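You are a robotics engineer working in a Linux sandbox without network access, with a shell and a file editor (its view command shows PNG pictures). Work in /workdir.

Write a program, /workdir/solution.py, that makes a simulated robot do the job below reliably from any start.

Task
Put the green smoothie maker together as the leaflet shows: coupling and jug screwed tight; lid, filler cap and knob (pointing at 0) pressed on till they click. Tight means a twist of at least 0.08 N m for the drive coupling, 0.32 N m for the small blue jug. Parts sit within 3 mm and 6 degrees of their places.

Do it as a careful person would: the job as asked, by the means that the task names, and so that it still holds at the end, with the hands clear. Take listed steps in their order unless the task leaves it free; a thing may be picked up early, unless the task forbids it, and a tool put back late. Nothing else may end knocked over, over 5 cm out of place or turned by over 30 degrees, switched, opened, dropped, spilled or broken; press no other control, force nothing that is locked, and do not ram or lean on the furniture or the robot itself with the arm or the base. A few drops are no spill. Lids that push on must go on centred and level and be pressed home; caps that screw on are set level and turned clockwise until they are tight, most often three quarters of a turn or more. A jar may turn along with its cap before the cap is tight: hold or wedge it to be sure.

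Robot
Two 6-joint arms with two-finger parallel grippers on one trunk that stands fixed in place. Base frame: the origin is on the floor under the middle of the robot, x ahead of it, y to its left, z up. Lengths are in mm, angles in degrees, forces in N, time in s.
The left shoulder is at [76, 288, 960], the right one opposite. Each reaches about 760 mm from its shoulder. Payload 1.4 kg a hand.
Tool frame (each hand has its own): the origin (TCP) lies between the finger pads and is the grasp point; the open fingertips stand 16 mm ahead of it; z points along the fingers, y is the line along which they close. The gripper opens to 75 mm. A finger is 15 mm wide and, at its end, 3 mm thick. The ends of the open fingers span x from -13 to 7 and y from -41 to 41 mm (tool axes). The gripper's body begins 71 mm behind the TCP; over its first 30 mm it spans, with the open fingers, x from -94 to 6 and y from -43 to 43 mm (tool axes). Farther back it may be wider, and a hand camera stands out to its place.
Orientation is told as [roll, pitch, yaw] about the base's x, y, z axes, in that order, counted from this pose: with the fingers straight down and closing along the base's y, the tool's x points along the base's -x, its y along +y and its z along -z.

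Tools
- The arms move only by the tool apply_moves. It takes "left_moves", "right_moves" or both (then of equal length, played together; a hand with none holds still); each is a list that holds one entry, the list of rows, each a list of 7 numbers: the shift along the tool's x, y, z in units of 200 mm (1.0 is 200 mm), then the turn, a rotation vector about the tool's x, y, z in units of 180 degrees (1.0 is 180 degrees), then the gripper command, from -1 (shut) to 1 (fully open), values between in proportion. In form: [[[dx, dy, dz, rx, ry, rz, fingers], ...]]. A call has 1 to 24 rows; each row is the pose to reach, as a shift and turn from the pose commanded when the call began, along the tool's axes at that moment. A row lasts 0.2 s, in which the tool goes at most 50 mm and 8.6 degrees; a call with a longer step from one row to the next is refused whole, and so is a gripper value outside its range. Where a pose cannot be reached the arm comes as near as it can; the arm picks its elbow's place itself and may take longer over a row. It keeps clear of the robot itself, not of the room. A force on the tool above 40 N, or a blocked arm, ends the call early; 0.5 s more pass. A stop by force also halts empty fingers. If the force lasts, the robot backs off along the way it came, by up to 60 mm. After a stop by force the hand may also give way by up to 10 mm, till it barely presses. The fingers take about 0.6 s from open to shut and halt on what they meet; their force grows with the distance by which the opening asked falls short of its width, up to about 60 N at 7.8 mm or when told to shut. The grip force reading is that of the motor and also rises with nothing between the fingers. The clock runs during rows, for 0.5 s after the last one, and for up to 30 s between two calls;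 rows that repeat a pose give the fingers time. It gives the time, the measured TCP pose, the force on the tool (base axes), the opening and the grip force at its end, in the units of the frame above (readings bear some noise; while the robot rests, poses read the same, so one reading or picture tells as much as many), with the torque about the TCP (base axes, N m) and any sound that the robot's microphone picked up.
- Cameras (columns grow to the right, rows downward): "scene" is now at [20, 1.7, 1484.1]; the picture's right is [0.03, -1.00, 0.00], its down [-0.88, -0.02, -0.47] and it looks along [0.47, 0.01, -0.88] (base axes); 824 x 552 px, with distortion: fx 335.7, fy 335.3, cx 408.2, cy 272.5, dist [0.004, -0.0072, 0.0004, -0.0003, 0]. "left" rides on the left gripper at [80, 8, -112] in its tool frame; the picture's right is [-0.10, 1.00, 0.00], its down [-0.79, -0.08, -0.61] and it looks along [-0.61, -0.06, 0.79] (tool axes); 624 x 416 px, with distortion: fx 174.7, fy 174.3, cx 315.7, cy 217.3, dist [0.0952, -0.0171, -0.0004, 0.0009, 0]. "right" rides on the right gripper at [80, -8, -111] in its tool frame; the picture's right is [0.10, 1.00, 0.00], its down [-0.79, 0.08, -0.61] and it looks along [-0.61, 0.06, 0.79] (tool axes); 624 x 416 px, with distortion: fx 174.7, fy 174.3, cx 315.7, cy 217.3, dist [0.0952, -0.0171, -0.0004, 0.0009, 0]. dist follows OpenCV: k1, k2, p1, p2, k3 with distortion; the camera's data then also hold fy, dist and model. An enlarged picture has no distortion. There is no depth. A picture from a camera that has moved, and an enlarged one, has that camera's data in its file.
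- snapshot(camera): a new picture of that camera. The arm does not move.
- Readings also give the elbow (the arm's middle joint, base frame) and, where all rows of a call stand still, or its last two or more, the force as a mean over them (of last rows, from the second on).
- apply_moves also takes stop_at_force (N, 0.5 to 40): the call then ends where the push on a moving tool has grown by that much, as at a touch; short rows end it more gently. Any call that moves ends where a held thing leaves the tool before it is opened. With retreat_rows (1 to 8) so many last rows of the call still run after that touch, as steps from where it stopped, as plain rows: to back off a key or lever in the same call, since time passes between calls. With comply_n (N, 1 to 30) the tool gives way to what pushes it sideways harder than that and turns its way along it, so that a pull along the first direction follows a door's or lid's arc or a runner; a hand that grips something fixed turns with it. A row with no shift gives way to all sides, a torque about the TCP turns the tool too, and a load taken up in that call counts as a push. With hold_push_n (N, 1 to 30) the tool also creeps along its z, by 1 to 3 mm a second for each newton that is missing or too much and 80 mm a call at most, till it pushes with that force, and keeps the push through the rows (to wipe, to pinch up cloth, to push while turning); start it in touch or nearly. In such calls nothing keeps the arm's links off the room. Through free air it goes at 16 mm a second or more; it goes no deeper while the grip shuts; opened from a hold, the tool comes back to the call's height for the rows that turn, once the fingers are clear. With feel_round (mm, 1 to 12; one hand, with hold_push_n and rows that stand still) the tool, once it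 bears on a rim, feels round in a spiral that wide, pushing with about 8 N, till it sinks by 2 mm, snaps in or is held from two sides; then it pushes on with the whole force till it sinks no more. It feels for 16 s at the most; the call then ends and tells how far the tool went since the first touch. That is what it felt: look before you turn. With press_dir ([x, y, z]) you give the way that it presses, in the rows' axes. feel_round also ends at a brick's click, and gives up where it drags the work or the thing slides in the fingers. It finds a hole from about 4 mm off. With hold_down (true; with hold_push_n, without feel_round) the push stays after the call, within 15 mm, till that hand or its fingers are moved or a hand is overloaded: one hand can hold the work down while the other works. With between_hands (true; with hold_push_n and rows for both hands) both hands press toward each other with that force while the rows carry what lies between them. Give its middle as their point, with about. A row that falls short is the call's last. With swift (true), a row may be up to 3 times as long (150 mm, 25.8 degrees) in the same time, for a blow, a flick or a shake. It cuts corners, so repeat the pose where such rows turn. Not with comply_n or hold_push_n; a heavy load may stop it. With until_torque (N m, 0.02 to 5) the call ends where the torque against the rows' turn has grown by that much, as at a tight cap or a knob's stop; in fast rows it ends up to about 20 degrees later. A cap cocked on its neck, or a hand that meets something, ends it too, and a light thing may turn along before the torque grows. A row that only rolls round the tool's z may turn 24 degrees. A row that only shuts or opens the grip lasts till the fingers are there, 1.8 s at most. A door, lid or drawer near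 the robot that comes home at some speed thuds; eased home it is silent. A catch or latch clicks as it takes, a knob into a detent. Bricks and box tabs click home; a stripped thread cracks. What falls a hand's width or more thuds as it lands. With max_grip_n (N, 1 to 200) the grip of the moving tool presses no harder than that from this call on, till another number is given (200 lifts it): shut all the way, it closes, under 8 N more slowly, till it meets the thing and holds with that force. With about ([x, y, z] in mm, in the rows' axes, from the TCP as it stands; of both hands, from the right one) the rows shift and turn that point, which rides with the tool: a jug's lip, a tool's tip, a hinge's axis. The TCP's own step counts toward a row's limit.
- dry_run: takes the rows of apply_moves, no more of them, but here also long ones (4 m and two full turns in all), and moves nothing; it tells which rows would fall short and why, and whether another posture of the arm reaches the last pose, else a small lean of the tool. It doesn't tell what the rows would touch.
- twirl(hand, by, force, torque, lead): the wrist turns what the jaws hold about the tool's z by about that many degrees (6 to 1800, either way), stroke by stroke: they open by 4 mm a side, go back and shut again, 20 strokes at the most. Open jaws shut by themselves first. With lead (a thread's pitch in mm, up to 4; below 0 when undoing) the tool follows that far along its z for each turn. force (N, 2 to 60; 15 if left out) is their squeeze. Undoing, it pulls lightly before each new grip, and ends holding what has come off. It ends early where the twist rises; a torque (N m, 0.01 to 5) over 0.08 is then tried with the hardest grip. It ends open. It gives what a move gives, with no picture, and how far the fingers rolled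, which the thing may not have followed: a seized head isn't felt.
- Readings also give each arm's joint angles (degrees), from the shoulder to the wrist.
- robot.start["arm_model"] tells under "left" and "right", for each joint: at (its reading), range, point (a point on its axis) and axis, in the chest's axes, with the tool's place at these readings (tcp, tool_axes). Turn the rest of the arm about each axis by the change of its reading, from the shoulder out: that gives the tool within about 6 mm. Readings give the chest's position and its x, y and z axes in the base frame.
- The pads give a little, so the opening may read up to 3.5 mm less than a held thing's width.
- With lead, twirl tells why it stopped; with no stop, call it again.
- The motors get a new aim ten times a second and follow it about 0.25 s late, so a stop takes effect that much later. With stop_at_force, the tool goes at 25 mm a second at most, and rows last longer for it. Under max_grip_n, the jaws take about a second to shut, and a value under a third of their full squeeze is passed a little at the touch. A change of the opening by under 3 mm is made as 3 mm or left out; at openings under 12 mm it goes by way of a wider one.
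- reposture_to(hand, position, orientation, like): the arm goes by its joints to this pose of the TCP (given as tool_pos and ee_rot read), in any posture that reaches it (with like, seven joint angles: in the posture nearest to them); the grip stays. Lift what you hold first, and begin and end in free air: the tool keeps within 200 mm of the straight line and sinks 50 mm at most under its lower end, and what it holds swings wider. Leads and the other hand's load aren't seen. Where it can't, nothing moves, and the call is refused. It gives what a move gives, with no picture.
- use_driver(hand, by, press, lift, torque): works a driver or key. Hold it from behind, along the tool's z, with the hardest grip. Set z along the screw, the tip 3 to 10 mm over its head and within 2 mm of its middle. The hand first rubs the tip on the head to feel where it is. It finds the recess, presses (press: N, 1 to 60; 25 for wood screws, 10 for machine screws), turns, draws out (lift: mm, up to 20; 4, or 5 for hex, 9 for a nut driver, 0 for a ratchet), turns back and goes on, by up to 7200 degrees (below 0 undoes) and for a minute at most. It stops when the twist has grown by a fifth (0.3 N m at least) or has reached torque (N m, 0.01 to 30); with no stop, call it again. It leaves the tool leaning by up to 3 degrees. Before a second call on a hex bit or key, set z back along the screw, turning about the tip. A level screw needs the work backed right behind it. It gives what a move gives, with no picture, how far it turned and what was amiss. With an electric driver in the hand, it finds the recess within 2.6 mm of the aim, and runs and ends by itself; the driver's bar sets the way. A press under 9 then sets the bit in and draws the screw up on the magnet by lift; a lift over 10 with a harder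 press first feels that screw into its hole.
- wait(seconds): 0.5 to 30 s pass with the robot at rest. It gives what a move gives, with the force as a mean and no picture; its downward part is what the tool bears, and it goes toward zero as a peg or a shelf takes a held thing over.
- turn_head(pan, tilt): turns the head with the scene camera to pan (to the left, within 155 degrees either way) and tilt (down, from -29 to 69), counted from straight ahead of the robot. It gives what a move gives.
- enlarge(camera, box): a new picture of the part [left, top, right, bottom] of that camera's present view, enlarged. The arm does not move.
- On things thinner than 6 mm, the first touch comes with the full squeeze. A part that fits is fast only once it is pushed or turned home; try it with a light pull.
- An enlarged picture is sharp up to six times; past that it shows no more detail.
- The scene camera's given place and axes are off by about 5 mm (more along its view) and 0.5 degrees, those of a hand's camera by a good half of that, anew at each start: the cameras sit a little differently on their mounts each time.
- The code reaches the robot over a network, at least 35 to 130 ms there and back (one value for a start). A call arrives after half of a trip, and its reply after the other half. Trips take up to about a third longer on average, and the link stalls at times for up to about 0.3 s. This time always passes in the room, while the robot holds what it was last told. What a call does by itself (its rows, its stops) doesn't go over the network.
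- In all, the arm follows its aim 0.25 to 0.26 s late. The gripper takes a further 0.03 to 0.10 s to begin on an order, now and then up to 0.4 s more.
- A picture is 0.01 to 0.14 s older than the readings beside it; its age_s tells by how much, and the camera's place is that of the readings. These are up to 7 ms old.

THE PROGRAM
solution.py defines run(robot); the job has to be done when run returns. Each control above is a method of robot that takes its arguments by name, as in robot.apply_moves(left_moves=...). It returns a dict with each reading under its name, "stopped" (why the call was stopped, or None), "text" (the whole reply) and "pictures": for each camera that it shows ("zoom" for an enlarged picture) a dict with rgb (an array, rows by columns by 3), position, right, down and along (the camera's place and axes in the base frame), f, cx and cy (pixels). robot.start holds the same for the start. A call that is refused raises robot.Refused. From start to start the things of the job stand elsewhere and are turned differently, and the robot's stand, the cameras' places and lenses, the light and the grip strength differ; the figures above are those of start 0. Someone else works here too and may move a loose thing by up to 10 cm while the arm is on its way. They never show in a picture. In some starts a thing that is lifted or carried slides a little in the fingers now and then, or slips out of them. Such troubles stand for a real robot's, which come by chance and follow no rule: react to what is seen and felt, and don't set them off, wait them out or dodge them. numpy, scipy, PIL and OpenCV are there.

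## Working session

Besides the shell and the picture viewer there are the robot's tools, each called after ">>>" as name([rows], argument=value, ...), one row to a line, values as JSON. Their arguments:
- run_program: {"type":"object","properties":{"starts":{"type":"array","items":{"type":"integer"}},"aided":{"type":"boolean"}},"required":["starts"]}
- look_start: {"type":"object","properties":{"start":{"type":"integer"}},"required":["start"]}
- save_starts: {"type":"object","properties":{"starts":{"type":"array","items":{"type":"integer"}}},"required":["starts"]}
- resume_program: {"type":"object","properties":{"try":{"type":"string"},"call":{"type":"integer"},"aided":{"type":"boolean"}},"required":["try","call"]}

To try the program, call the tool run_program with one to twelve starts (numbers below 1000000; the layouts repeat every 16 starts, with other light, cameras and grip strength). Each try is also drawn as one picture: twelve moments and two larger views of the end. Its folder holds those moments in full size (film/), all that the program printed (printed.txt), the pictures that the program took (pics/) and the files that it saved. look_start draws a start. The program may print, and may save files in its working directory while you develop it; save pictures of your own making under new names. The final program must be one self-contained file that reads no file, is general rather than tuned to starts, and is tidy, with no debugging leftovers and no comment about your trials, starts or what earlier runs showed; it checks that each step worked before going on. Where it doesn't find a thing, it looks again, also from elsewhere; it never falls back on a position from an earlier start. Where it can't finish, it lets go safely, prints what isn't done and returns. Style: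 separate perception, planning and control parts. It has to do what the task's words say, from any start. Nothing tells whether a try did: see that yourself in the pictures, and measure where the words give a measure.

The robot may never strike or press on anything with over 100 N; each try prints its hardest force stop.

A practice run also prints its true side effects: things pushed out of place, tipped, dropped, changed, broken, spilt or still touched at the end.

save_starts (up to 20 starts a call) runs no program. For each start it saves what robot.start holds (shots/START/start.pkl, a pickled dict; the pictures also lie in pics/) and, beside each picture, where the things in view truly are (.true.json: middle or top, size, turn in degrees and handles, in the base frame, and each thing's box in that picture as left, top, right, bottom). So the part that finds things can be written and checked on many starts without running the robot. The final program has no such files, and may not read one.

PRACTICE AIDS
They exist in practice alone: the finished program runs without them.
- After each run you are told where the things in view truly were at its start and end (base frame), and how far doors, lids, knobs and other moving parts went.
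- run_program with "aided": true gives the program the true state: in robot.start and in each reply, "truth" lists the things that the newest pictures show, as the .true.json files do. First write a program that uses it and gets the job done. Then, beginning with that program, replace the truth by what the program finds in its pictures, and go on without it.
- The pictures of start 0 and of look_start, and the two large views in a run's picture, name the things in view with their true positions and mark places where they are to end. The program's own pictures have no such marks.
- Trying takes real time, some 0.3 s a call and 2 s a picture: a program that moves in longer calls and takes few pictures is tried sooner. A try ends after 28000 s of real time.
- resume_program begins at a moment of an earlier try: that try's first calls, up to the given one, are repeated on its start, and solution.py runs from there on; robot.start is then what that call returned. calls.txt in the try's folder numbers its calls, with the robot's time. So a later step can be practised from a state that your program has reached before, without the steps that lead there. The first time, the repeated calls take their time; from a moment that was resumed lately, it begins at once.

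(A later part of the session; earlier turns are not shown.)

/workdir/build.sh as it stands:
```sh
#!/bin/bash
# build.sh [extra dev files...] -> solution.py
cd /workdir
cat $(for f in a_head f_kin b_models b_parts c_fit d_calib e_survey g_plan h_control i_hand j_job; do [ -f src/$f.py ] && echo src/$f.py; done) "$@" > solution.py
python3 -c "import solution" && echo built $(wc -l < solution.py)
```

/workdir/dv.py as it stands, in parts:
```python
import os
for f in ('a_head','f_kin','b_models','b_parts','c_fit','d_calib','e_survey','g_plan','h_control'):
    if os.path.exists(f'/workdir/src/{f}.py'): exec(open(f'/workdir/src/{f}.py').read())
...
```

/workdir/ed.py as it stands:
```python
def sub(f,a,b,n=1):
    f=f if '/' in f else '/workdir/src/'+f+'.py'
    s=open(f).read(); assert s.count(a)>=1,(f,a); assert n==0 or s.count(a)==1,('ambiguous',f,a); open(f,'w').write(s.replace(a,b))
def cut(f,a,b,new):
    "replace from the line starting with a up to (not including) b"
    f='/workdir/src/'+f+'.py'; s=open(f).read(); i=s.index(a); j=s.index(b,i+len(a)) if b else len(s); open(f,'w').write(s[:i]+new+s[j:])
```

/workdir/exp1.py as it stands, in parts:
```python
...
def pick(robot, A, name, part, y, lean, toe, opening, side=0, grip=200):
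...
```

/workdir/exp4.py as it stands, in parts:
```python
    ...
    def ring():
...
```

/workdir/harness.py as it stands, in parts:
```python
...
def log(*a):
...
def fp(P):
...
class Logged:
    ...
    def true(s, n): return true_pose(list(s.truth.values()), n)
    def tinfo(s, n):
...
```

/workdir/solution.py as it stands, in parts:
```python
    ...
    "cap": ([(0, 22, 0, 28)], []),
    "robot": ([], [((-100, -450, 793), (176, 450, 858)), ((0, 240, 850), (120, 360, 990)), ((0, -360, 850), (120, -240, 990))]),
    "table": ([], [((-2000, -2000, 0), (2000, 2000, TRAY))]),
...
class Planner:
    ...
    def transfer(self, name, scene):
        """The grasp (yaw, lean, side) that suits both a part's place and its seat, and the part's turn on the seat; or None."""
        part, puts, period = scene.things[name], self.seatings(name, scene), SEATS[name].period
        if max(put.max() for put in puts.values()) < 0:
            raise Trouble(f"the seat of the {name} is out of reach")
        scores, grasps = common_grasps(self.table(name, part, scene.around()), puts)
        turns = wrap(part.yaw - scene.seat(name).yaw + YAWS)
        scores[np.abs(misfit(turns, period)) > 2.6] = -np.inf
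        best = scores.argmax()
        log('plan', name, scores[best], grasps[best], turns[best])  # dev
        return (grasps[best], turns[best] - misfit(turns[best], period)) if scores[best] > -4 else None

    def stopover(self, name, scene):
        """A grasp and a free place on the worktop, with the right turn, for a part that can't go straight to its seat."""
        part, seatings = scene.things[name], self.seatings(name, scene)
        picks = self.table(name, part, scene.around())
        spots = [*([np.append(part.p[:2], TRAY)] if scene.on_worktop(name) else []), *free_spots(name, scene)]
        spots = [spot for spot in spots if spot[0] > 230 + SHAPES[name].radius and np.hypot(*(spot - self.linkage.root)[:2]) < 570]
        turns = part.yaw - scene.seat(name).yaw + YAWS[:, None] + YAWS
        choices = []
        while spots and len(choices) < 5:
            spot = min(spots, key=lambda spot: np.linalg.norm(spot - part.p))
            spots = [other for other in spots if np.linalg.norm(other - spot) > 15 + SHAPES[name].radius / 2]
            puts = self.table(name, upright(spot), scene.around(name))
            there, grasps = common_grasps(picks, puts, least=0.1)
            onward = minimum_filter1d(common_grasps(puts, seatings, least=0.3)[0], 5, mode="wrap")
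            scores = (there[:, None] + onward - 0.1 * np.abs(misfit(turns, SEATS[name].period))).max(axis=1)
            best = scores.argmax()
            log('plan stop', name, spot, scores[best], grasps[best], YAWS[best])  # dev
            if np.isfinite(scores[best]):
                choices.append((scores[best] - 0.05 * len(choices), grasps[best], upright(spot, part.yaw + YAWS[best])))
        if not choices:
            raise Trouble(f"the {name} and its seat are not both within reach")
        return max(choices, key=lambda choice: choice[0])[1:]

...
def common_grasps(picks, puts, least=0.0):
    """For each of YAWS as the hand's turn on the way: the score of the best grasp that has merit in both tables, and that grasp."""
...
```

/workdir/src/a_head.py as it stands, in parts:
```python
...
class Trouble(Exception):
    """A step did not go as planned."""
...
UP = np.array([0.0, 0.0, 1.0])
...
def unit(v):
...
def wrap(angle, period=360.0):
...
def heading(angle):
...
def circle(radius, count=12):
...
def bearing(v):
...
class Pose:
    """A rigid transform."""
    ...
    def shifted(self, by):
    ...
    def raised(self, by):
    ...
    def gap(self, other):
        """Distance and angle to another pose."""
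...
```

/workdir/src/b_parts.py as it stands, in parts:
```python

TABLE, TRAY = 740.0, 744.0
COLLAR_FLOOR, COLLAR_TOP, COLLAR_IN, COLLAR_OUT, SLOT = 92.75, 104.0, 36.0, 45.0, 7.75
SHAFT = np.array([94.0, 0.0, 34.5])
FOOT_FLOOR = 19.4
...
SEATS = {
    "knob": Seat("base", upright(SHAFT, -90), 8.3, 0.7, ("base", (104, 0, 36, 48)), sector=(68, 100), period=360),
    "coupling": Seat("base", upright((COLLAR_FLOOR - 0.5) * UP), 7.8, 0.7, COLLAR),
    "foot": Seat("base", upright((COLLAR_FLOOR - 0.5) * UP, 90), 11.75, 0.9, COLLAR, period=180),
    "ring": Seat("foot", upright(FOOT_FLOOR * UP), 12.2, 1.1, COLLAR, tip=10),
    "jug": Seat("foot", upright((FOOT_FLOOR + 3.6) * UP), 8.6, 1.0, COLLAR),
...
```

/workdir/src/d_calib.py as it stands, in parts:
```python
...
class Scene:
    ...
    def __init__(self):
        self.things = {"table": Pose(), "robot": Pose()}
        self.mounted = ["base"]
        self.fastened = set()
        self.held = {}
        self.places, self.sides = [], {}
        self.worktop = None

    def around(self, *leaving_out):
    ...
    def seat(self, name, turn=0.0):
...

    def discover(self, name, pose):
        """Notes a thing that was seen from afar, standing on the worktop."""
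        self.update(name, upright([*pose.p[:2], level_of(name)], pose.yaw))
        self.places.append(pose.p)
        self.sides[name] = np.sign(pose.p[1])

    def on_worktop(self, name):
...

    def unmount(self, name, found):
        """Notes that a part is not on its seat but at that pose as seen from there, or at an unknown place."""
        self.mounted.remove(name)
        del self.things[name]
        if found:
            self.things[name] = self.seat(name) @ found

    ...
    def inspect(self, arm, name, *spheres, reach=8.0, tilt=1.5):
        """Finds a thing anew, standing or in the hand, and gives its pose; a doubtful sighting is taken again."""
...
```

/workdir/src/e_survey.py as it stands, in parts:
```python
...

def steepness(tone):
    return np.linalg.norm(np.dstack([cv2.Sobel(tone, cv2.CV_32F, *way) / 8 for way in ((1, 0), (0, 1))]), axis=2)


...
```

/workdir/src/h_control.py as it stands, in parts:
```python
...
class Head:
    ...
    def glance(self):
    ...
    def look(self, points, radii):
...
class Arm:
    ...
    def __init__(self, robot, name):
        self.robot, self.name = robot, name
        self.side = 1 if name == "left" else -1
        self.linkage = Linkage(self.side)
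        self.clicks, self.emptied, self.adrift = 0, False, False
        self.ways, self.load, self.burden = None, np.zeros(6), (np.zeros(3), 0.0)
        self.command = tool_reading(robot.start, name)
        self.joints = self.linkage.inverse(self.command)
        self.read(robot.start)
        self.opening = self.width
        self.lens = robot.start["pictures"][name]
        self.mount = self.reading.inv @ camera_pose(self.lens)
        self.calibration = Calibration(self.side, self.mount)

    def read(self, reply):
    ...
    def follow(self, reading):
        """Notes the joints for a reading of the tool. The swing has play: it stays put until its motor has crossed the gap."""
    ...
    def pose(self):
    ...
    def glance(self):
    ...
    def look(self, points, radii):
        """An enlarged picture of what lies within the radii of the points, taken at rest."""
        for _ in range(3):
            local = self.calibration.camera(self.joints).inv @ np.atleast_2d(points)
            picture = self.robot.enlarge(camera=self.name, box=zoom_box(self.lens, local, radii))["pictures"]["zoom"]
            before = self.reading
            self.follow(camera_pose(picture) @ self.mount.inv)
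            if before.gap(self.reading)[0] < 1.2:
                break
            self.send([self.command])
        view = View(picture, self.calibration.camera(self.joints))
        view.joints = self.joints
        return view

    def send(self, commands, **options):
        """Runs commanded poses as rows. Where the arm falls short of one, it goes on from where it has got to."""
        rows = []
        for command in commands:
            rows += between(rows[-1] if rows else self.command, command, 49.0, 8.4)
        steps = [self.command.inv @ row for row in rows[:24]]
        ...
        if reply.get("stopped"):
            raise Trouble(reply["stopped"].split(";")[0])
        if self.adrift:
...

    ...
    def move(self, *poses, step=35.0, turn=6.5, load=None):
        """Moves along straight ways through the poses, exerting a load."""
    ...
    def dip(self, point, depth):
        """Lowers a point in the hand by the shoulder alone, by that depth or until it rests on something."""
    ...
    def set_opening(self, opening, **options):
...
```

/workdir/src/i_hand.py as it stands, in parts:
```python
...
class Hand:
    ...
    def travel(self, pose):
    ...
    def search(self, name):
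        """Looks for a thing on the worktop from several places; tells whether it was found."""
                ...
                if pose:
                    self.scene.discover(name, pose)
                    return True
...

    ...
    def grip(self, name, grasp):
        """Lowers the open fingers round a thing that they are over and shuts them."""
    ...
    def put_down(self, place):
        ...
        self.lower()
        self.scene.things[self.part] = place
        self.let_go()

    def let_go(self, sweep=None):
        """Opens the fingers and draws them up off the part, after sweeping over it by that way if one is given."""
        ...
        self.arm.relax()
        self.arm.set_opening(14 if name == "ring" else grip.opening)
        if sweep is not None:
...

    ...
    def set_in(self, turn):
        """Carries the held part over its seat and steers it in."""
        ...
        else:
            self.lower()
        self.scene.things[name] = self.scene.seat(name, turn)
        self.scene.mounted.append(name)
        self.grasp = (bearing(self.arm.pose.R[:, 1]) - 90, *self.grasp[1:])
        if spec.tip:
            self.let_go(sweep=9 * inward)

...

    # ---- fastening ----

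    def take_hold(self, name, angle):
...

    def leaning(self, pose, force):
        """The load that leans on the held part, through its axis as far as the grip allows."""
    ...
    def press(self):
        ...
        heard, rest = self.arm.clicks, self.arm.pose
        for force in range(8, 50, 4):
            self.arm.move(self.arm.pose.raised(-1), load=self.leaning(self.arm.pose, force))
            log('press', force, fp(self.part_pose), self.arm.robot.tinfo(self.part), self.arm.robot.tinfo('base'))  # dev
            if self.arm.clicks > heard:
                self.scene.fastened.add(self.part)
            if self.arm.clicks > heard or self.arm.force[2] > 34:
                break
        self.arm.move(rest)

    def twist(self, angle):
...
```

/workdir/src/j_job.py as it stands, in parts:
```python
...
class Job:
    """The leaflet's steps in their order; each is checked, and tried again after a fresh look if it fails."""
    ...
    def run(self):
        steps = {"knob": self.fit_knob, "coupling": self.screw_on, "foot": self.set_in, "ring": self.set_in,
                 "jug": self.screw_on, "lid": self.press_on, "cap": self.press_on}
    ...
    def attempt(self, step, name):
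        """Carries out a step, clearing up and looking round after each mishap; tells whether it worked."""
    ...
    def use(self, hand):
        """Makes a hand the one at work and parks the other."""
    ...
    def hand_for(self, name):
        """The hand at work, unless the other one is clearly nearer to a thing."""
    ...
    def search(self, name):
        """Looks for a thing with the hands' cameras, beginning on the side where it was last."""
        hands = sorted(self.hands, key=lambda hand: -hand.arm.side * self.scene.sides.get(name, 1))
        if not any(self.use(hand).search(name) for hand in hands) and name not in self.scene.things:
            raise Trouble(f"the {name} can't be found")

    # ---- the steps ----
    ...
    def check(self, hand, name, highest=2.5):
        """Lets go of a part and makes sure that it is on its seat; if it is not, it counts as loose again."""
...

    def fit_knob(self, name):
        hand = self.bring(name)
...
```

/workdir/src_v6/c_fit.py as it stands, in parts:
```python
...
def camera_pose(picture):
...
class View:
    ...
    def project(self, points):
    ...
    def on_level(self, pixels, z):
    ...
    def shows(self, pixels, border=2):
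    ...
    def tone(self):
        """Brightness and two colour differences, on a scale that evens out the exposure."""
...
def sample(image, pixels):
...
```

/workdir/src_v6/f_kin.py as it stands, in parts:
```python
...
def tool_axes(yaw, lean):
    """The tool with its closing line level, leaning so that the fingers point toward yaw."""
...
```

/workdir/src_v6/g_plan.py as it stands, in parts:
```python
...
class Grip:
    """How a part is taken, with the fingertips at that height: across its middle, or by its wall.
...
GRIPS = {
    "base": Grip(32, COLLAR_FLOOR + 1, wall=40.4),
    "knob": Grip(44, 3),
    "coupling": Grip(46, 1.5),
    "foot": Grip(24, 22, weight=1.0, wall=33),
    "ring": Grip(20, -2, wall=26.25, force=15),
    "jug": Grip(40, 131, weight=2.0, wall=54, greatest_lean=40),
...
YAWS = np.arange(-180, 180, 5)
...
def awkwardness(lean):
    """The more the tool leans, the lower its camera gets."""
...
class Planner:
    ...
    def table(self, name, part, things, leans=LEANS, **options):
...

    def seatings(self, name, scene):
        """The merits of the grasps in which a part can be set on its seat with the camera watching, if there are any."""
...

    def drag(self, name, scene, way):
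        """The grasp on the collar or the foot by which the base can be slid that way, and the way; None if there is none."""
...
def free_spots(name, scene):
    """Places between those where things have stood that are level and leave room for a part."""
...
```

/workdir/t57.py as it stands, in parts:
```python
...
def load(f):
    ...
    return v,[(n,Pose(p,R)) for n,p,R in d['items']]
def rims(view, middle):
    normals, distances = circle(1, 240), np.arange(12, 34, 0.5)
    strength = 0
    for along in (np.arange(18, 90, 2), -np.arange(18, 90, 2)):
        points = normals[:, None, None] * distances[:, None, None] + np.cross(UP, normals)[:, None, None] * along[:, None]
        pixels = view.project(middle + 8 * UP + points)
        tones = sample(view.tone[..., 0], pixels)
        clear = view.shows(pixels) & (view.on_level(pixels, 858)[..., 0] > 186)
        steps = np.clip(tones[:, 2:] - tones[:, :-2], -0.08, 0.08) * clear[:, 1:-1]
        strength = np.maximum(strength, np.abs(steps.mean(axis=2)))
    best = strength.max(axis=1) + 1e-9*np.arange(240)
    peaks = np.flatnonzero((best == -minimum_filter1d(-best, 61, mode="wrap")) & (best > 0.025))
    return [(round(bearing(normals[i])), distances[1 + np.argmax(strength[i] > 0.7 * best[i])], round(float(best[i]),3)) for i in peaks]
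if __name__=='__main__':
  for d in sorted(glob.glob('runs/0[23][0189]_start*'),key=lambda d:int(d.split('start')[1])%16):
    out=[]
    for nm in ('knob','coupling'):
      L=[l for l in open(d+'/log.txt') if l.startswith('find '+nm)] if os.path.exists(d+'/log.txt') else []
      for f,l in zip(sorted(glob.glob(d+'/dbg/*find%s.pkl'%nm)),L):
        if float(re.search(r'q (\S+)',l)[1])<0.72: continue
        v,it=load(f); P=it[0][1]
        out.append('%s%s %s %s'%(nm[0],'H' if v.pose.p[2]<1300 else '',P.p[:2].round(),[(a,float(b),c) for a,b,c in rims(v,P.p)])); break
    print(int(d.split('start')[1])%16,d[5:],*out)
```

```bash
cd /workdir && sed -i "s/if float(re.search(r'q (\\\\S+)',l)\[1\])<0.72: continue/if ' q ' not in l or float(re.search(r'q (\\\\S+)',l)[1])<0.72: continue/" t57.py && python3 t57.py
```

```text
0 031_start144 kH [181. 161.] [(-135, 16.0, 0.076)] c [293. 115.] [(99, 27.5, 0.03), (-4, 32.0, 0.032)]
0 021_start96
0 030_start128 kH [181. 161.] [(-135, 16.0, 0.073)] c [279. 113.] [(136, 12.5, 0.026), (-6, 31.0, 0.028)]
0 028_start112 kH [181. 161.] [(-136, 15.5, 0.078)] c [280. 122.] [(108, 13.0, 0.039), (-13, 14.0, 0.039)]
0 029_start112
1 031_start145 k [453. 256.] [(-165, 30.5, 0.033)] c [479. 169.] [(54, 22.5, 0.035), (-60, 12.5, 0.032)]
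1 021_start97
1 030_start129 k [454. 253.] [(172, 32.5, 0.03)] c [480. 166.] [(54, 22.5, 0.036), (-57, 13.5, 0.036)]
2 031_start146 k [210. 123.] [(42, 18.5, 0.025), (-132, 26.0, 0.069)] c [287.  99.] [(111, 13.0, 0.037), (-12, 12.5, 0.039)]
2 028_start114 k [206. 119.] [(0, 15.0, 0.025), (-132, 26.5, 0.062), (-80, 24.0, 0.028)] c [284.  94.] [(110, 14.5, 0.033), (-3, 25.0, 0.033)]
2 030_start130 k [218. 117.] [(-132, 29.0, 0.076)] c [295.  92.] [(134, 19.5, 0.03), (-42, 14.5, 0.026)]
2 021_start98
3 030_start131 k [226. 127.] [(48, 14.0, 0.028), (-132, 28.5, 0.08)] c [295. 106.] [(110, 13.5, 0.034), (-3, 32.5, 0.035)]
3 028_start115 k [233. 127.] [(60, 18.5, 0.027), (-132, 28.0, 0.08)] c [303. 106.] [(110, 13.5, 0.032), (-13, 12.5, 0.035)]
3 031_start147 k [224. 123.] [(-134, 27.0, 0.08), (-2, 12.5, 0.029)] c [293. 102.] [(98, 29.5, 0.028), (-13, 12.5, 0.035)]
3 021_start99
4 031_start148 k [435. 249.] [(94, 20.5, 0.08), (-8, 29.5, 0.027)] c [444.  71.] [(63, 12.5, 0.04), (-57, 14.0, 0.04)]
4 028_start116 k [447. 250.] [(93, 19.5, 0.08)] c [453.  68.] [(60, 14.5, 0.037), (-58, 13.0, 0.031)]
4 030_start132 k [446. 253.] [(93, 19.0, 0.08), (-8, 29.5, 0.026)] c [453.  73.] [(63, 12.5, 0.042), (-58, 12.5, 0.041)]
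4 021_start100
5 020_start5
5 021_start101
5 028_start117 k [514. 155.] [(4, 31.0, 0.033), (180, 14.0, 0.026), (-56, 27.0, 0.027)] c [484.  80.] [(58, 14.5, 0.038), (-49, 32.5, 0.033)]
5 031_start149 k [522. 158.] [(4, 31.5, 0.032), (-51, 21.5, 0.026)] c [493.  83.] [(58, 14.5, 0.035), (-62, 12.5, 0.03)]
6 030_start134 k [420. 330.] [] c [430. 174.] [(51, 31.0, 0.033), (-90, 13.5, 0.03)]
6 021_start102
6 031_start150 k [412. 343.] [(92, 30.0, 0.044), (-31, 13.0, 0.03)] c [422. 187.] [(51, 22.5, 0.032), (-87, 12.5, 0.031)]
7 028_start119 k [441. 226.] [(-179, 22.0, 0.08), (-2, 18.5, 0.03)] c [482. 172.] [(51, 23.5, 0.041), (-156, 25.5, 0.028), (-62, 12.5, 0.041)]
7 031_start151 k [444. 225.] [(-177, 23.5, 0.08), (-4, 22.5, 0.031)] c [484. 171.] [(63, 12.5, 0.042), (-154, 24.0, 0.028), (-62, 12.5, 0.04)]
7 021_start103
8 021_start104
8 030_start136 k [498. 328.] [(62, 29.0, 0.047), (-22, 31.5, 0.051)] c [492. 240.] [(87, 12.5, 0.03), (-87, 13.0, 0.032)]
9 028_start121 k [452. 326.] [(86, 12.5, 0.08), (164, 30.0, 0.04)] c [452. 137.] [(45, 20.0, 0.041), (-69, 12.5, 0.043)]
9 021_start105
9 030_start137 kH [454. 321.] [(84, 14.5, 0.08), (164, 30.0, 0.034)] c [463. 133.] [(45, 30.0, 0.031), (-94, 12.5, 0.028)]
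10 028_start122 k [423. 320.] [] c [435. 186.] [(51, 31.0, 0.036), (-63, 12.5, 0.032)]
10 031_start154 k [425. 315.] [] c [435. 181.] [(50, 32.5, 0.036), (-63, 12.5, 0.032)]
10 021_start106
11 028_start123 k [445. 267.] [(93, 14.5, 0.08), (180, 32.5, 0.045)] c [477.  81.] [(63, 12.5, 0.04), (-58, 14.0, 0.035)]
11 021_start107
11 031_start155 k [428. 252.] [(93, 13.0, 0.08), (-179, 32.0, 0.061)] c [464.  70.] [(63, 12.5, 0.039), (-60, 12.5, 0.034)]
12 031_start156 kH [421. 277.] [(-135, 29.5, 0.029), (-22, 12.5, 0.029)] c [426. 193.] [(68, 12.5, 0.039), (-53, 14.0, 0.037)]
12 028_start124 k [427. 274.] [(-171, 19.5, 0.027), (-29, 23.0, 0.028)] c [436. 201.] [(58, 23.0, 0.037), (-56, 12.5, 0.033)]
12 030_start140 k [424. 279.] [(-171, 19.5, 0.027), (-33, 28.5, 0.029)] c [434. 205.] [(58, 31.5, 0.035), (-81, 15.5, 0.03)]
13 030_start141 k [431. 352.] [(177, 20.5, 0.08)] c [465. 239.] [(48, 20.5, 0.035), (-66, 12.5, 0.036)]
13 028_start125 k [426. 342.] [(178, 22.5, 0.08)] c [460. 229.] [(46, 31.5, 0.041), (-66, 12.5, 0.039)]
14 030_start142 k [615. 243.] [(4, 32.0, 0.08), (178, 31.5, 0.029)] c [408. 218.] [(40, 24.5, 0.049), (136, 30.5, 0.037), (-58, 13.0, 0.045)]
15 030_start143 k [232. 184.] [(14, 18.0, 0.026)] c [286. 123.] [(108, 13.0, 0.04), (-153, 31.5, 0.028), (-6, 31.0, 0.033)]
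15 031_start159 k [230. 171.] [] c [285. 111.] [(132, 18.0, 0.03), (-152, 30.0, 0.029), (-15, 12.5, 0.034)]
15 028_start127 k [235. 168.] [] c [288. 107.] [(132, 13.0, 0.031), (-153, 28.5, 0.028), (-13, 14.5, 0.03)]
```

```bash
cd /workdir && for d in runs/03[01]_start* runs/028_start*; do python3 - $d <<'E'
import sys,re
L=open(sys.argv[1]+'/log.txt').read().split('\n'); out=[]; lean=None; cur=None
for i,l in enumerate(L):
    m=re.match(r'(?:stroke )?plan (\w+) .*\(np.int64\((-?\d+)\), np.int64\((-?\d+)\)',l)
    if m and m[1]!='stop': name,lean=m[1],m[3]
    if l.startswith('  #') and ('snap' in l or 'blocked' in l) and L[i-1].startswith('press'):
        F=re.search(r'F\[(.*?)\]',L[i-2])[1].split()[-1]
        out.append('%s L%s after %s(%s)%s%s'%(name,lean,L[i-1].split()[1],F,' snap'*('snap' in l),' BLOCK'*('blocked' in l)))
print(sys.argv[1][5:],' | '.join(out[:5]))
E
done
```

```text
030_start128 knob L25 after 12(13.6) snap | lid L35 after 8(8.4) snap | cap L35 after 28(25.1) BLOCK | cap L35 after 8(5.7) snap
030_start129 knob L25 after 12(14.4) snap | lid L40 after 12(11.2) snap | cap L45 after 8(11.1) snap
030_start130 
030_start131 
030_start132 knob L30 after 8(8.7) snap | lid L30 after 12(11.6) snap | cap L30 after 8(7.) snap
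030_start134 knob L25 after 12(12.9) snap | lid L35 after 12(13.) snap | cap L40 after 8(9.8) snap
030_start136 knob L-10 after 12(13.9) snap | lid L40 after 12(12.2) snap
030_start137 knob L50 after 12(13.1) snap | lid L30 after 12(10.5) snap | cap L30 after 8(11.6) snap
030_start140 knob L25 after 12(14.8) snap
030_start141 knob L-10 after 8(9.9) snap | lid L45 after 12(13.9) snap | cap L45 after 8(8.3) snap
030_start142 knob L35 after 12(14.) snap | lid L40 after 12(11.4) snap | cap L40 after 8(9.7) snap
030_start143 
031_start144 knob L20 after 12(12.7) snap
031_start145 knob L25 after 12(14.9) snap | lid L40 after 12(13.5) snap | cap L45 after 8(9.2) snap
031_start146 knob L25 after 12(13.6) snap | lid L30 after 12(11.7) snap | cap L30 after 8(10.3) snap
031_start147 knob L25 after 12(13.4) snap | lid L25 after 12(10.9) snap | cap L40 after 16(17.3) snap
031_start148 knob L30 after 12(15.4) snap | lid L30 after 12(10.9) snap | cap L35 after 8(10.5) snap
031_start149 knob L30 after 12(14.1) snap
031_start150 knob L25 after 12(15.4) snap | lid L35 after 8(8.5) snap | cap L35 after 8(9.8) snap
031_start151 knob L25 after 8(7.8) snap | lid L40 after 16(13.6) snap | cap L45 after 16(13.6) snap BLOCK | cap L45 after 16(15.7) BLOCK | cap L45 after 16(18.) BLOCK
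031_start154 knob L20 after 12(13.2) snap | lid L40 after 8(6.3) snap | cap L40 after 8(9.5) snap
031_start155 
031_start156 knob L25 after 12(14.2) snap | lid L35 after 8(7.3) snap | cap L40 after 24(22.8) BLOCK | cap L35 after 8(7.9) snap
031_start159 knob L25 after 12(12.6) snap | lid L45 after 12(13.1) snap | cap L45 after 12(11.2) snap
028_start112 
028_start114 knob L15 after 12(13.) snap | jug L35 after 12(14.) snap | jug L35 after 8(9.7) snap
028_start115 knob L5 after 16(16.6) snap
028_start117 knob L25 after 12(14.9) snap | jug L35 after 16(15.8) snap | jug L35 after 20(18.) snap
028_start121 
028_start123 knob L35 after 12(11.6) snap | jug L35 after 12(13.) snap | jug L35 after 8(7.3) snap
028_start127 knob L25 after 12(13.2) snapTraceback (most recent call last):
  File "<stdin>", line 8, in <module>
NameError: name 'name' is not defined
Traceback (most recent call last):
  File "<stdin>", line 8, in <module>
NameError: name 'name' is not defined
Traceback (most recent call last):
  File "<stdin>", line 8, in <module>
NameError: name 'name' is not defined
Traceback (most recent call last):
  File "<stdin>", line 8, in <module>
NameError: name 'name' is not defined
Traceback (most recent call last):
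  File "<stdin>", line 8, in <module>
NameError: name 'name' is not defined
```

```bash
cd /workdir && for s in 148 154 156; do echo == $s; grep -B7 -m1 "TROUBLE" runs/031_start$s/log.txt | grep -v "^  #" | cut -c1-170; done; echo; grep -B12 -m1 "TROUBLE ring" runs/031_start150/log.txt | cut -c1-170;  grep -B5 -m1 "TROUBLE ring" runs/031_start156/log.txt | cut -c1-170; grep -B8 -m1 "TROUBLE jug" runs/031_start147/log.txt | cut -c1-170
```

```text
== 148
look knob [442.7 248.1 743.3] yaw 70.6 tilt 0.0 q 0.92 128 moved [ 0.3 -0.5 -0.4] true knob [444. 247. 744.] yaw 73.0 tilt 0
held knob [443.1 247.9 768.9] yaw 69.4 tilt 0.4 q 0.92 127 moved [ 0.3 -0.2 -0.2] true knob [443. 247. 770.] yaw 73.0 tilt 0
look base [523.4 -94.4 745.6] yaw 177.9 tilt 0.1 q 0.17 252 moved [ 1.8 -1.2  5.6] true base [ 520.  -152.2  740. ] yaw 170.0 tilt 0
look base [ 519.7 -147.5  750.6] yaw 171.7 tilt 3.3 q 0.66 241 moved [ -2.  -54.3  10.6] true base [ 520.  -152.2  740. ] yaw 170.0 tilt 0
TROUBLE knob the base is not where it was
== 154
look base [546.7  -4.  741. ] yaw -174.8 tilt 0.6 q 0.98 479 moved [ 1.6 -1.8  1. ] true base [540.4  -0.9 740. ] yaw -175.0 tilt 0
cal [ 0.   0.9  0.4  0.2  2.1  3.6 -0.2 -0.2  0.   1.2] [544.8  -3.4 740. ] yaw -174.9 tilt 0.0 [0.9 1.3 0.9]
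look base [542.   -4.  739.9] yaw -175.4 tilt 1.4 q 0.25 674 moved [-2.8 -0.5 -0.1] true base [490.4  15.5 740. ] yaw -176.0 tilt 0
look base [544.7  -2.1 741.8] yaw -174.1 tilt 0.3 q 0.26 432 moved [-0.1  1.3  1.8] true base [490.4  15.5 740. ] yaw -176.0 tilt 0
TROUBLE knob the base is not where it was
== 156
held knob [421.2 272.9 769. ] yaw -8.7 tilt 0.9 q 0.91 127 moved [-0.1 -0.2 -0. ] true knob [421. 276. 770.] yaw -8.0 tilt 0
look base [484.8  37.2 767.3] yaw 177.4 tilt 1.1 q 0.37 292 moved [12.  32.9 27.3] true base [517.5  43.4 740. ] yaw 179.0 tilt 0
look base [498.8  38.  742.8] yaw 178.4 tilt 0.5 q 0.41 252 moved [26.  33.7  2.8] true base [517.5  43.4 740. ] yaw 179.0 tilt 0
TROUBLE knob the base is not where it was

  #393 t451.8 apply  l rows 1 p[538.2 207.3 766.3] F[ 0.4 -0.1  1.9] T[-0.02, 0.03, -0.02] w20.4/0 
  #394 t452.5 apply  l rows 1 p[538.1 208.1 766.1] F[ 0.2 -0.1  2.6] T[-0.01, 0.01, -0.03] w20.4/0 
  #395 t453.3 apply  l rows 1 p[537.9 207.7 765.8] F[-2.5 -0.3  1.5] T[-0.03, 0.0, 0.0] w20.4/0 
  #396 t454.0 apply  l rows 1 p[538.8 208.7 766.4] F[0.6 1.3 0.6] T[0.0, 0.06, -0.02] w20.4/0 
reach ring [2.  0.1 2.9]
  #397 t455.6 apply {'max_grip_n': 15} l rows 1 p[538.6 208.4 766.2] F[ 0.2 -0.5 -0.4] T[-0.01, 0.0, -0.01] w0.0/3 
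look ring [530.7 185.  754.1] yaw -0.4 tilt 16.1 q 0.47 234 moved [-0.2  3.8  3.4] true ring [532. 185. 746.] yaw -90.0 tilt 22
  #399 t457.3 apply  l rows 3 p[538.5 208.4 766.1] F[1.8 0.8 0.3] T[0.0, 0.02, -0.03] w0.0/2 
look ring [531.  185.2 755.7] yaw -0.2 tilt 21.1 q 0.88 229 moved [0.1 4.  5. ] true ring [532. 185. 745.] yaw -90.0 tilt 22
  #401 t458.8 apply  l rows 3 p[536.5 207.4 789.9] F[ 1.6  0.2 -0.7] T[0.0, -0.05, 0.01] w0.0/2 
held ring [521.2 183.4 776.4] yaw -0.1 tilt 22.8 q 0.23 273 moved [-8.8 -2.  -2.8] true ring [531. 184. 752.] yaw -89.0 tilt 0
held ring [525.6 186.3 761. ] yaw -0.3 tilt 8.5 q 0.37 306 moved [ -4.4   0.9 -18. ] true ring [531. 184. 752.] yaw -89.0 tilt 0
TROUBLE ring the ring has slipped
held ring [523.2 214.  751.2] yaw -0.1 tilt 0.7 q 0.87 319 moved [  0.3  -0.  -23.7] true ring [523. 217. 752.] yaw -88.0 tilt 0
  #438 t542.1 apply  l rows 13 p[476.8   2.5 944. ] F[-2.3  1.5 -0.7] T[-0.03, 0.0, -0.04] w0.0/46 
look base [469.5   1.1 740. ] yaw 177.4 tilt 0.3 q 0.92 240 moved [ 2.1  0.6 -0.4] true base [466.5   5.8 740. ] yaw 178.0 tilt 0
held ring [462.6  13.3 883.7] yaw -30.4 tilt 10.8 q 0.36 284 moved [-6.2 14.2 -7.2] true ring [523. 217. 752.] yaw -88.0 tilt 0
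held ring [463.8  11.3 874.8] yaw -30.0 tilt 4.3 q 0.41 318 moved [ -5.1  12.3 -16.2] true ring [523. 217. 752.] yaw -88.0 tilt 0
TROUBLE ring the ring has slipped
DONE ring
  #492 t557.1 apply  l rows 21 p[ 229.9  428.8 1000.9] F[ 0.2 -0.3  0.1] T[-0.02, -0.04, 0.04] w74.6/0 
plan jug -inf (np.int64(-180), np.int64(-45), -1) -171.0554208120497
  #493 t559.6 turn_ {'pan': 0, 'tilt': 57} 
find base [386.3 -52.8] [389.4 -57.3 738.3] yaw 41.3 tilt 0.8 q 0.88 true base [384.6 -51.8 740. ] yaw 42.0 tilt 0
find jug [ 721.2 -165.2] [ 721.3 -165.2  745.4] yaw -39.4 tilt 0.5 q 0.88 true jug [ 713.5 -157.2  744. ] yaw -40.0 tilt 0
find lid [ 573.4 -161.7] [ 573.4 -161.7  746. ] yaw -0.0 tilt 0.5 q 0.92 true lid [ 569. -155.  744.] yaw -40.0 tilt 0
find cap [ 686.4 -286.7] [ 686.4 -286.7  744.6] yaw -0.0 tilt 0.1 q 0.98 true cap [ 679. -278.  744.] yaw -40.0 tilt 0
TROUBLE jug the jug and its seat are not both within reach
```

```bash
cd /workdir && cp -r src src_v7 && cat > /tmp/e1.py <<'E'
from ed import *
# camera / tool reading offset
sub('h_control','''        self.mount = self.reading.inv @ camera_pose(self.lens)
''','''        self.mount = Pose((80, 8 * self.side, -111.5), self.reading.R.T @ camera_pose(self.lens).R)
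        self.skew = (self.reading @ self.mount).p - camera_pose(self.lens).p
''')
sub('h_control','self.follow(camera_pose(picture) @ self.mount.inv)','self.follow(camera_pose(picture).shifted(self.skew) @ self.mount.inv)')
# rims and rails
sub('e_survey','''def steepness(tone):''','''def rims(view, middle):
    """The bearing and distance of each long straight edge close to a place on the worktop, such as a tray's rim."""
    normals, distances, strength = circle(1, 240)[:, None, None], np.arange(12, 31, 0.5), 0
    for along in (np.arange(18, 80, 1.5), -np.arange(18, 80, 1.5)):
        pixels = view.project(middle + 8 * UP + normals * distances[:, None, None] + np.cross(UP, normals) * along[:, None])
        tones = sample(view.tone[..., 0], pixels)
        in_sight = view.shows(pixels) & (view.on_level(pixels, PLATE_TOP)[..., 0] > PLATE_FRONT + 10)
        low, high = np.percentile((tones[:, 2:] - tones[:, :-2]) * in_sight[:, 1:-1], [30, 70], axis=2)
        strength = np.maximum(strength, np.maximum(low, -high))
    best = strength.max(axis=1)
    peaks = np.flatnonzero((best == maximum_filter1d(best, 61, mode="wrap")) & (best > 0.1))
    return [(bearing(normals[i, 0, 0]), distances[1 + np.argmax(strength[i] > best[i] / 2)]) for i in peaks]


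def rails(view, middle):
    """The bearing along which the picture changes least near a point: that of the rails which the ring lies on."""
    points = middle + np.vstack([circle(radius, 5 * radius) for radius in range(2, 16)])

    def change(angle):
        ahead, behind = (sample(view.tone, view.project(points + way * heading(angle))) for way in (-1, 1))
        return np.abs(ahead - behind).mean()

    return min(range(0, 180, 3), key=change)


def lanes(eye, name, pose):
    """The directions (bearing, spread) in which the hand has to face for its fingers to get down beside a low part."""
    if name == "ring":
        return [(rails(eye.look(pose.p, 40), pose.p), 15)]
    edges = rims(eye.look(pose.p, 80), pose.p) if name in ("knob", "coupling") else []
    return [(toward, np.interp(distance, [18, 24, 28, 30], [14, 30, 48, 90])) for toward, distance in edges]


def steepness(tone):''')
sub('e_survey','scene.discover(name, pose)','scene.discover(name, pose, lanes(head, name, pose))')
sub('i_hand','self.scene.discover(name, pose)','self.scene.discover(name, pose, lanes(self.arm, name, pose))')
sub('d_calib','''    def discover(self, name, pose):
        """Notes a thing that was seen from afar, standing on the worktop."""
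''','''    def discover(self, name, pose, lanes):
        """Notes a thing that was seen from afar, standing on the worktop."""
        self.lanes[name] = lanes
        log('lanes', name, lanes) if lanes else 0  # dev
''')
sub('d_calib','self.places, self.sides = [], {}','self.places, self.sides, self.lanes = [], {}, {}')
sub('b_parts','TABLE, TRAY = 740.0, 744.0\n','TABLE, TRAY = 740.0, 744.0\nPLATE_FRONT, PLATE_TOP = 176.0, 858.0\n')
sub('g_plan','''((-100, -450, 793), (176, 450, 858)), ((0, 240, 850), (120, 360, 990)), ((0, -360, 850), (120, -240, 990))]),''',
 '''((-100, -450, 793), (PLATE_FRONT, 450, PLATE_TOP)),
                   ((0, 240, 850), (120, 360, 990)), ((0, -360, 850), (120, -240, 990))]),''')
sub('g_plan','''    def seatings(self, name, scene):''','''    def pickings(self, name, scene):
        """The merits of the grasps in which a loose part can be taken; those within its lanes alone, if there are good ones."""
        picks, free = self.table(name, scene.things[name], scene.around()), np.ones(len(YAWS), bool)
        for toward, spread in scene.lanes.get(name, ()):
            free &= np.abs(wrap(YAWS - toward, 180)) <= spread
        narrowed = {key: np.where(free, pick, -1.0) for key, pick in picks.items()}
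        return narrowed if max(pick.max() for pick in narrowed.values()) > 0.3 else picks

    def seatings(self, name, scene):''')
sub('g_plan','common_grasps(self.table(name, part, scene.around()), puts)','common_grasps(self.pickings(name, scene), puts)')
sub('g_plan','''        part, seatings = scene.things[name], self.seatings(name, scene)
        picks = self.table(name, part, scene.around())
        spots = [*([np.append(part.p[:2], TRAY)] if scene.on_worktop(name) else []), *free_spots(name, scene)]
''','''        part, picks, seatings = scene.things[name], self.pickings(name, scene), self.seatings(name, scene)
        may_stay = scene.on_worktop(name) and not scene.lanes.get(name)
        spots = [np.append(part.p[:2], TRAY)] * may_stay + list(free_spots(name, scene))
''')
sub('g_plan','"ring": Grip(20, -2, wall=26.25, force=15)','"ring": Grip(17, -3, wall=26.25, force=15)')
sub('g_plan','''    def drag(self, name, scene, way):''','''    def tuck(self, name, scene, toward):
        """The grasp that has the fingers at that side of a part on its seat."""
        scores = {(lean, side): np.where(merits > 0, merits - awkwardness(lean) + 4 * side * np.sin(np.radians(toward - YAWS)), 0)
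                  for (lean, side), merits in self.seatings(name, scene).items()}
        key = max(scores, key=lambda key: scores[key].max())
        return (YAWS[scores[key].argmax()], *key)

    def drag(self, name, scene, way):''')
sub('i_hand','''        self.scene.things[self.part] = place
''','''        self.scene.things[self.part] = place
        if place is not self.home:
            self.scene.lanes[self.part] = []
''')
sub('i_hand','''    # ---- fastening ----
''','''    def tuck_in(self, name):
        """Pushes a ring that hangs on the rim of its seat against the other side, from within, so that it drops in."""
        low = unit(self.scene.things[name].R[:, 2] * [1, 1, 0])
        offset = (self.scene.things[name].p - self.scene.seat(name).p) * [1, 1, 0]
        grasp, fingers = self.planner.tuck(name, self.scene, bearing(low)), Grip(0, 0)
        self.arm.opening = GRIPS[name].opening
        self.travel(fingers.pose(self.scene.seat(name), *grasp).raised(40))
        self.inspect(*SEATS[name].watch, reach=20)
        self.arm.set_opening(0, max_grip_n=GRIPS[name].force)
        middle = fingers.pose(self.scene.seat(name), *grasp)
        self.arm.move(middle.shifted(offset + 6 * low).raised(5), step=8)
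        self.arm.dip(self.arm.pose.p, 12)
        floor = middle.raised(self.arm.pose.p[2] - middle.p[2])
        log('tuck', grasp, low, offset, self.arm.pose.p - middle.p, self.arm.robot.tinfo(name))  # dev
        self.arm.move(floor.shifted(23 * low), step=3, load=[*(2 * low - 1.5 * UP), 0, 0, 0])
        log('tuck end', self.arm.pose.p - middle.p, self.arm.robot.tinfo(name))  # dev
        self.arm.move(floor.shifted(10 * low).raised(3), floor.raised(35), step=7)
        self.scene.things[name] = self.scene.seat(name)
        self.scene.mounted.append(name)

    # ---- fastening ----
''')
sub('i_hand','''        for force in range(8, 50, 4):
            self.arm.move(self.arm.pose.raised(-1), load=self.leaning(self.arm.pose, force))
            log('press', force, fp(self.part_pose), self.arm.robot.tinfo(self.part), self.arm.robot.tinfo('base'))  # dev
            if self.arm.clicks > heard:
                self.scene.fastened.add(self.part)
            if self.arm.clicks > heard or self.arm.force[2] > 34:
                break
        self.arm.move(rest)
''','''        with suppress(Blocked):
            for force in range(8, 50, 4):
                self.arm.move(self.arm.pose.raised(-1), load=self.leaning(self.arm.pose, force))
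                log('press', force, fp(self.part_pose), self.arm.robot.tinfo(self.part), self.arm.robot.tinfo('base'))  # dev
                if self.arm.clicks > heard or self.arm.force[2] > 34:
                    break
        if self.arm.clicks > heard:
            self.scene.fastened.add(self.part)
        self.arm.move(rest)
''')
sub('h_control','''            raise Trouble(reply["stopped"].split(";")[0])''','''            raise (Trouble if self.emptied else Blocked)(reply["stopped"].split(";")[0])''')
sub('j_job','''"ring": self.set_in,''','''"ring": self.fit_ring,''')
sub('j_job','''    def fit_knob(self, name):''','''    def fit_ring(self, name):
        if name not in self.scene.mounted and self.scene.things[name].gap(self.scene.seat(name))[0] < 20:
            self.hand_for(name).tuck_in(name)
        self.set_in(name)

    def fit_knob(self, name):''')
E
python3 /tmp/e1.py; sed -n 1,20p src/a_head.py; cat exp_knob.py | head -40
```

```text
"""Puts the smoothie maker together in the leaflet's order.

Lengths are in mm and angles in degrees. The file has these parts: geometry,
part models, perception, planning, control and the job's steps.
"""
import cv2
import numpy as np
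from scipy.ndimage import gaussian_filter1d, minimum_filter1d
from scipy.optimize import least_squares
from scipy.spatial.transform import Rotation


class Trouble(Exception):
    """A step did not go as planned."""


# =============================================================================
# Geometry
# =============================================================================


def run(robot):
    robot = Logged(robot)
    L, R = Arm(robot, 'left'), Arm(robot, 'right')
    R.move(Pose([230, -430, 1000], tool_axes(0, 0)))
    L.move(Pose([230, 430, 1000], tool_axes(0, 0)))
    robot.turn_head(pan=0, tilt=57); robot.snapshot(camera='scene')
    base = calibrate(robot, L, robot.true('base'))
    knob = robot.true('knob')
    seat = base @ upright(SHAFT, -90)
    az = bearing(seat.p - L.linkage.root); azk = bearing(knob.p - L.linkage.root)
    turn = wrap(seat.yaw - knob.yaw)
    log('turn', turn, az, azk)
    best = None
    for lean in range(0, 50, 5):
        for y in range(-180, 180, 5):
            a = Pose(knob.p + [0, 0, 20], tool_axes(y, lean)); b = Pose(seat.p + [0, 0, 20], tool_axes(y + turn, lean))
            m = min(L.linkage.margin(a), L.linkage.margin(b), L.linkage.margin(b.raised(40)), 20) - lean * .1 - abs(wrap(y + turn - base.yaw - 180)) * .1
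            if best is None or m > best[0]: best = (m, y, lean)
    log(best); _, y, lean = best
    L.move(L.pose.raised(30), Pose(knob.p + [0, 0, 170], tool_axes(y, lean)))
    L.opening = 55
    goto(L, Pose(knob.p + [0, 0, 70], tool_axes(y, lean)))
    knob = look_part(robot, L, 'knob', knob).pose
    lowest = 16 * np.cos(np.radians(lean)) + 7 * np.sin(np.radians(lean))
    grasp = Pose(knob.p + [0, 0, lowest + 4] - heading(y) * 12 * np.sin(np.radians(lean)), tool_axes(y, lean))
    goto(L, grasp.raised(25))
    knob = look_part(robot, L, 'knob', knob, 8).pose
    grasp = Pose(knob.p + [0, 0, lowest + 4] - heading(y) * 12 * np.sin(np.radians(lean)), tool_axes(y, lean))
    goto(L, grasp, step=8)
    knob = look_part(robot, L, 'knob', knob, 8).pose
    L.set_opening(0)
    knob = look_part(robot, L, 'knob', knob, 8).pose
    held = L.pose.inv @ knob; log('held', held.p)
    L.move(L.pose.raised(60))
    k = look_part(robot, L, 'knob', L.pose @ held, 8, slack=(5, 5, 5, 3, 3, 5), level=False).pose; log('held', (L.pose.inv @ k).p, rot_vector((L.pose.inv @ k).R @ held.R.T))
    hover = seat.raised(35) @ held.inv
    L.move(hover.raised(30)); goto(L, hover)
    base = look_base(robot, L, base, [(SHAPES['knob'], L.pose @ held)]).pose
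    seat = base @ upright(SHAFT, -90)
```

```bash
cd /workdir && cat > /tmp/e2.py <<'E'
from ed import *
sub('a_head','import cv2\n','from contextlib import suppress\n\nimport cv2\n')
sub('a_head','gaussian_filter1d, minimum_filter1d','gaussian_filter1d, maximum_filter1d, minimum_filter1d')
sub('a_head','''    """A step did not go as planned."""
''','''    """A step did not go as planned."""


class Blocked(Trouble):
    """The arm was stopped by what it met."""
''')
sub('g_plan','"ring": Grip(17, -3,','"ring": Grip(16, -3,')
sub('i_hand','self.arm.set_opening(14 if name == "ring" else grip.opening)','self.arm.set_opening(grip.opening)')
sub('i_hand','self.let_go(sweep=9 * inward)','self.let_go(sweep=10 * inward)')
sub('i_hand','''        self.arm.move(floor.shifted(10 * low).raised(3), floor.raised(35), step=7)
        self.scene.things[name] = self.scene.seat(name)
        self.scene.mounted.append(name)
''','''        self.arm.move(floor.shifted(10 * low).raised(3), floor.raised(35), step=7)
''')
sub('i_hand','''        self.scene.things[name] = self.scene.seat(name, turn)
        self.scene.mounted.append(name)
''','''        self.scene.mount(name, turn)
''')
sub('d_calib','''    def unmount(self, name, found):''','''    def mount(self, name, turn=0.0):
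        self.things[name] = self.seat(name, turn)
        self.mounted.append(name)

    def unmount(self, name, found):''')
sub('j_job','''        if name not in self.scene.mounted and self.scene.things[name].gap(self.scene.seat(name))[0] < 20:
            self.hand_for(name).tuck_in(name)
''','''        ring = self.scene.things[name]
        if name not in self.scene.mounted and ring.gap(self.scene.seat(name))[0] < 25:
            if ring.tilt > 4:
                self.hand_for(name).tuck_in(name)
            self.scene.mount(name)
''')
sub('j_job','''        """Looks for a thing with the hands' cameras, beginning on the side where it was last."""
        hands = sorted(self.hands, key=lambda hand: -hand.arm.side * self.scene.sides.get(name, 1))
        if not any(self.use(hand).search(name) for hand in hands) and name not in self.scene.things:
            raise Trouble(f"the {name} can't be found")
''','''        """Looks for a thing with the hands' cameras: on the side where it was last, on the other, and on its seat."""
        hands = sorted(self.hands, key=lambda hand: -hand.arm.side * self.scene.sides.get(name, 1))
        if any(self.use(hand).search(name) for hand in hands) or name in self.scene.things:
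            return
        if name not in self.scene.sides:
            raise Trouble(f"the {name} can't be found")
        self.scene.mount(name)
        self.check(self.hand_for(name), name, highest=8)
''')
E
python3 /tmp/e2.py; cat > exp_from.py <<'E'

def job_from_truth(robot):
    """Dev: builds the job's state from the truth at a resumed moment."""
    job = Job(robot); sc = job.scene
    for h in job.hands: h.arm.move(h.arm.pose.raised(30)); h.arm.move(Pose([230, 430 * h.arm.side, 1000], tool_axes(0, 0)))
    job.head.glance()
    sc.discover('base', robot.true('base'), [])
    for n in ('knob', 'coupling', 'foot', 'ring', 'jug', 'lid', 'cap'):
        t = robot.true(n)
        if SEATS[n].host in sc.mounted and (t is None and n == 'coupling' or t is not None and t.gap(sc.seat(n))[0] < 15):
            sc.mount(n, 0 if t is None else t.yaw - sc.seat(n).yaw)
    sc.fastened |= {'knob', 'coupling'} & set(sc.mounted)
    log('mounted', sc.mounted)
    return job

def run(robot):
    job = job_from_truth(Logged(robot))
    print(job.attempt(job.fit_ring, 'ring'))
E
./build.sh harness.py exp_from.py; cat > t58.py <<'E'
from t57 import *
for d in sorted(glob.glob('runs/03[01]_start*'),key=lambda d:int(d.split('start')[1])%16):
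    for f in sorted(glob.glob(d+'/dbg/*findring.pkl'))[:1]:
        v,it=load(f); P=it[0][1]
        t=[l for l in open(d+'/log.txt') if l.startswith('find ring')][0]
        print(d[-3:],rails(v,P.p),t.split('yaw')[-1].split()[0],end=' | ')
E
python3 t58.py
```

```text
built 2283
144 45 -45.0 | 128 45 -45.0 | 145 3 -87.0 | 129 3 -87.0 | 146 48 -42.0 | 130 48 -42.0 | 131 48 -43.0 | 147 45 -43.0 | 148 3 -88.0 | 132 3 -88.0 | 149 0 -90.0 | 134 0 -90.0 | 150 0 -90.0 | 151 3 -88.0 | 136 0 -90.0 | 137 174 -96.0 | 154 0 -90.0 | 155 3 -88.0 | 156 6 -83.0 | 140 9 -83.0 | 141 177 -93.0 | 142 3 -86.0 | 143 45 -45.0 | 159 45 -45.0 | 
```

>>> resume_program(try="031_start144", call=463, aided=true)

```text
start 144: the program crashed; ended at 525 s after 0 calls; force stops 0; side effects: none; picture: runs/032_start144/film.png
truly, at the start (base frame, mm): green motor base middle [425.0, -21.0, 792.0], turned -56.0 degrees; jug foot middle [306.0, 281.0, 760.0], turned 83.0 degrees; sealing ring middle [352.0, 182.0, 754.0], turned -45.0 degrees; speed knob middle [183.0, 162.0, 753.0], turned -115.0 degrees; drive coupling middle [285.0, 115.0, 750.0], turned -45.0 degrees; small blue jug middle [730.0, -208.0, 819.0], turned 144.0 degrees; small black lid middle [569.0, -201.0, 759.0], turned -36.0 degrees; yellow filler cap middle [685.0, -318.0, 758.0], turned -36.0 degrees; baking tray middle [282.0, 197.0, 746.0], turned -45.0 degrees; leaflet middle [632.0, 345.0, 873.0], turned -34.0 degrees
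truly, at the end (base frame, mm): green motor base middle [423.0, -20.0, 792.0], turned -58.0 degrees; jug foot middle [452.0, -1.0, 848.0], turned 122.0 degrees; sealing ring middle [453.0, -2.0, 859.0], turned -57.0 degrees; speed knob middle [373.0, -51.0, 783.0], turned -59.0 degrees; drive coupling middle [453.0, -1.0, 838.0], turned -47.0 degrees; small blue jug middle [730.0, -208.0, 819.0], turned 144.0 degrees; small black lid middle [569.0, -201.0, 759.0], turned -36.0 degrees; yellow filler cap middle [685.0, -318.0, 758.0], turned -36.0 degrees; baking tray middle [282.0, 197.0, 746.0], turned -45.0 degrees; leaflet middle [632.0, 345.0, 873.0], turned -34.0 degrees
Traceback (most recent call last):
  File "solution.py", line 2282, in run
    job = job_from_truth(Logged(robot))
  File "solution.py", line 2269, in job_from_truth
    job = Job(robot); sc = job.scene
  File "solution.py", line 2027, in __init__
    self.hands = [Hand(robot, name, self.scene) for name in ("left", "right")]
                  ~~~~^^^^^^^^^^^^^^^^^^^^^^^^^
  File "solution.py", line 1636, in __init__
    self.arm, self.scene = Arm(robot, name), scene
                           ~~~^^^^^^^^^^^^^
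  File "solution.py", line 1456, in __init__
    self.lens = robot.start["pictures"][name]
                ~~~~~~~~~~~~~~~~~~~~~~~^^^^^^
KeyError: 'left'
```

```bash
cd /workdir && python3 - <<'E'
s=open('exp_from.py').read()
s=s.replace("    job = Job(robot); sc","    robot.start = dict(robot.wait(seconds=0.5)); robot.start['pictures'] = {h: robot.snapshot(camera=h)['pictures'][h] for h in ('left', 'right')}\n    job = Job(robot); sc")
open('exp_from.py','w').write(s)
E
./build.sh harness.py exp_from.py
```

```text
built 2284
```

>>> resume_program(try="031_start144", call=463, aided=true)

```text
start 144: the program ran to its end; ended at 627 s after 65 calls; force stops 0; side effects: none; picture: runs/033_start144/film.png
truly, at the start (base frame, mm): green motor base middle [425.0, -21.0, 792.0], turned -56.0 degrees; jug foot middle [306.0, 281.0, 760.0], turned 83.0 degrees; sealing ring middle [352.0, 182.0, 754.0], turned -45.0 degrees; speed knob middle [183.0, 162.0, 753.0], turned -115.0 degrees; drive coupling middle [285.0, 115.0, 750.0], turned -45.0 degrees; small blue jug middle [730.0, -208.0, 819.0], turned 144.0 degrees; small black lid middle [569.0, -201.0, 759.0], turned -36.0 degrees; yellow filler cap middle [685.0, -318.0, 758.0], turned -36.0 degrees; baking tray middle [282.0, 197.0, 746.0], turned -45.0 degrees; leaflet middle [632.0, 345.0, 873.0], turned -34.0 degrees
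truly, at the end (base frame, mm): green motor base middle [423.0, -20.0, 792.0], turned -58.0 degrees; jug foot middle [452.0, -1.0, 848.0], turned 122.0 degrees; sealing ring middle [452.0, -2.0, 854.0], turned -58.0 degrees; speed knob middle [373.0, -51.0, 783.0], turned -59.0 degrees; small blue jug middle [730.0, -208.0, 819.0], turned 144.0 degrees; small black lid middle [569.0, -201.0, 759.0], turned -36.0 degrees; yellow filler cap middle [685.0, -318.0, 758.0], turned -36.0 degrees; baking tray middle [282.0, 197.0, 746.0], turned -45.0 degrees; leaflet middle [632.0, 345.0, 873.0], turned -34.0 degrees; baking tray middle [658.0, -211.0, 746.0], turned -36.0 degrees
ring: the ring does not sit right
True
```

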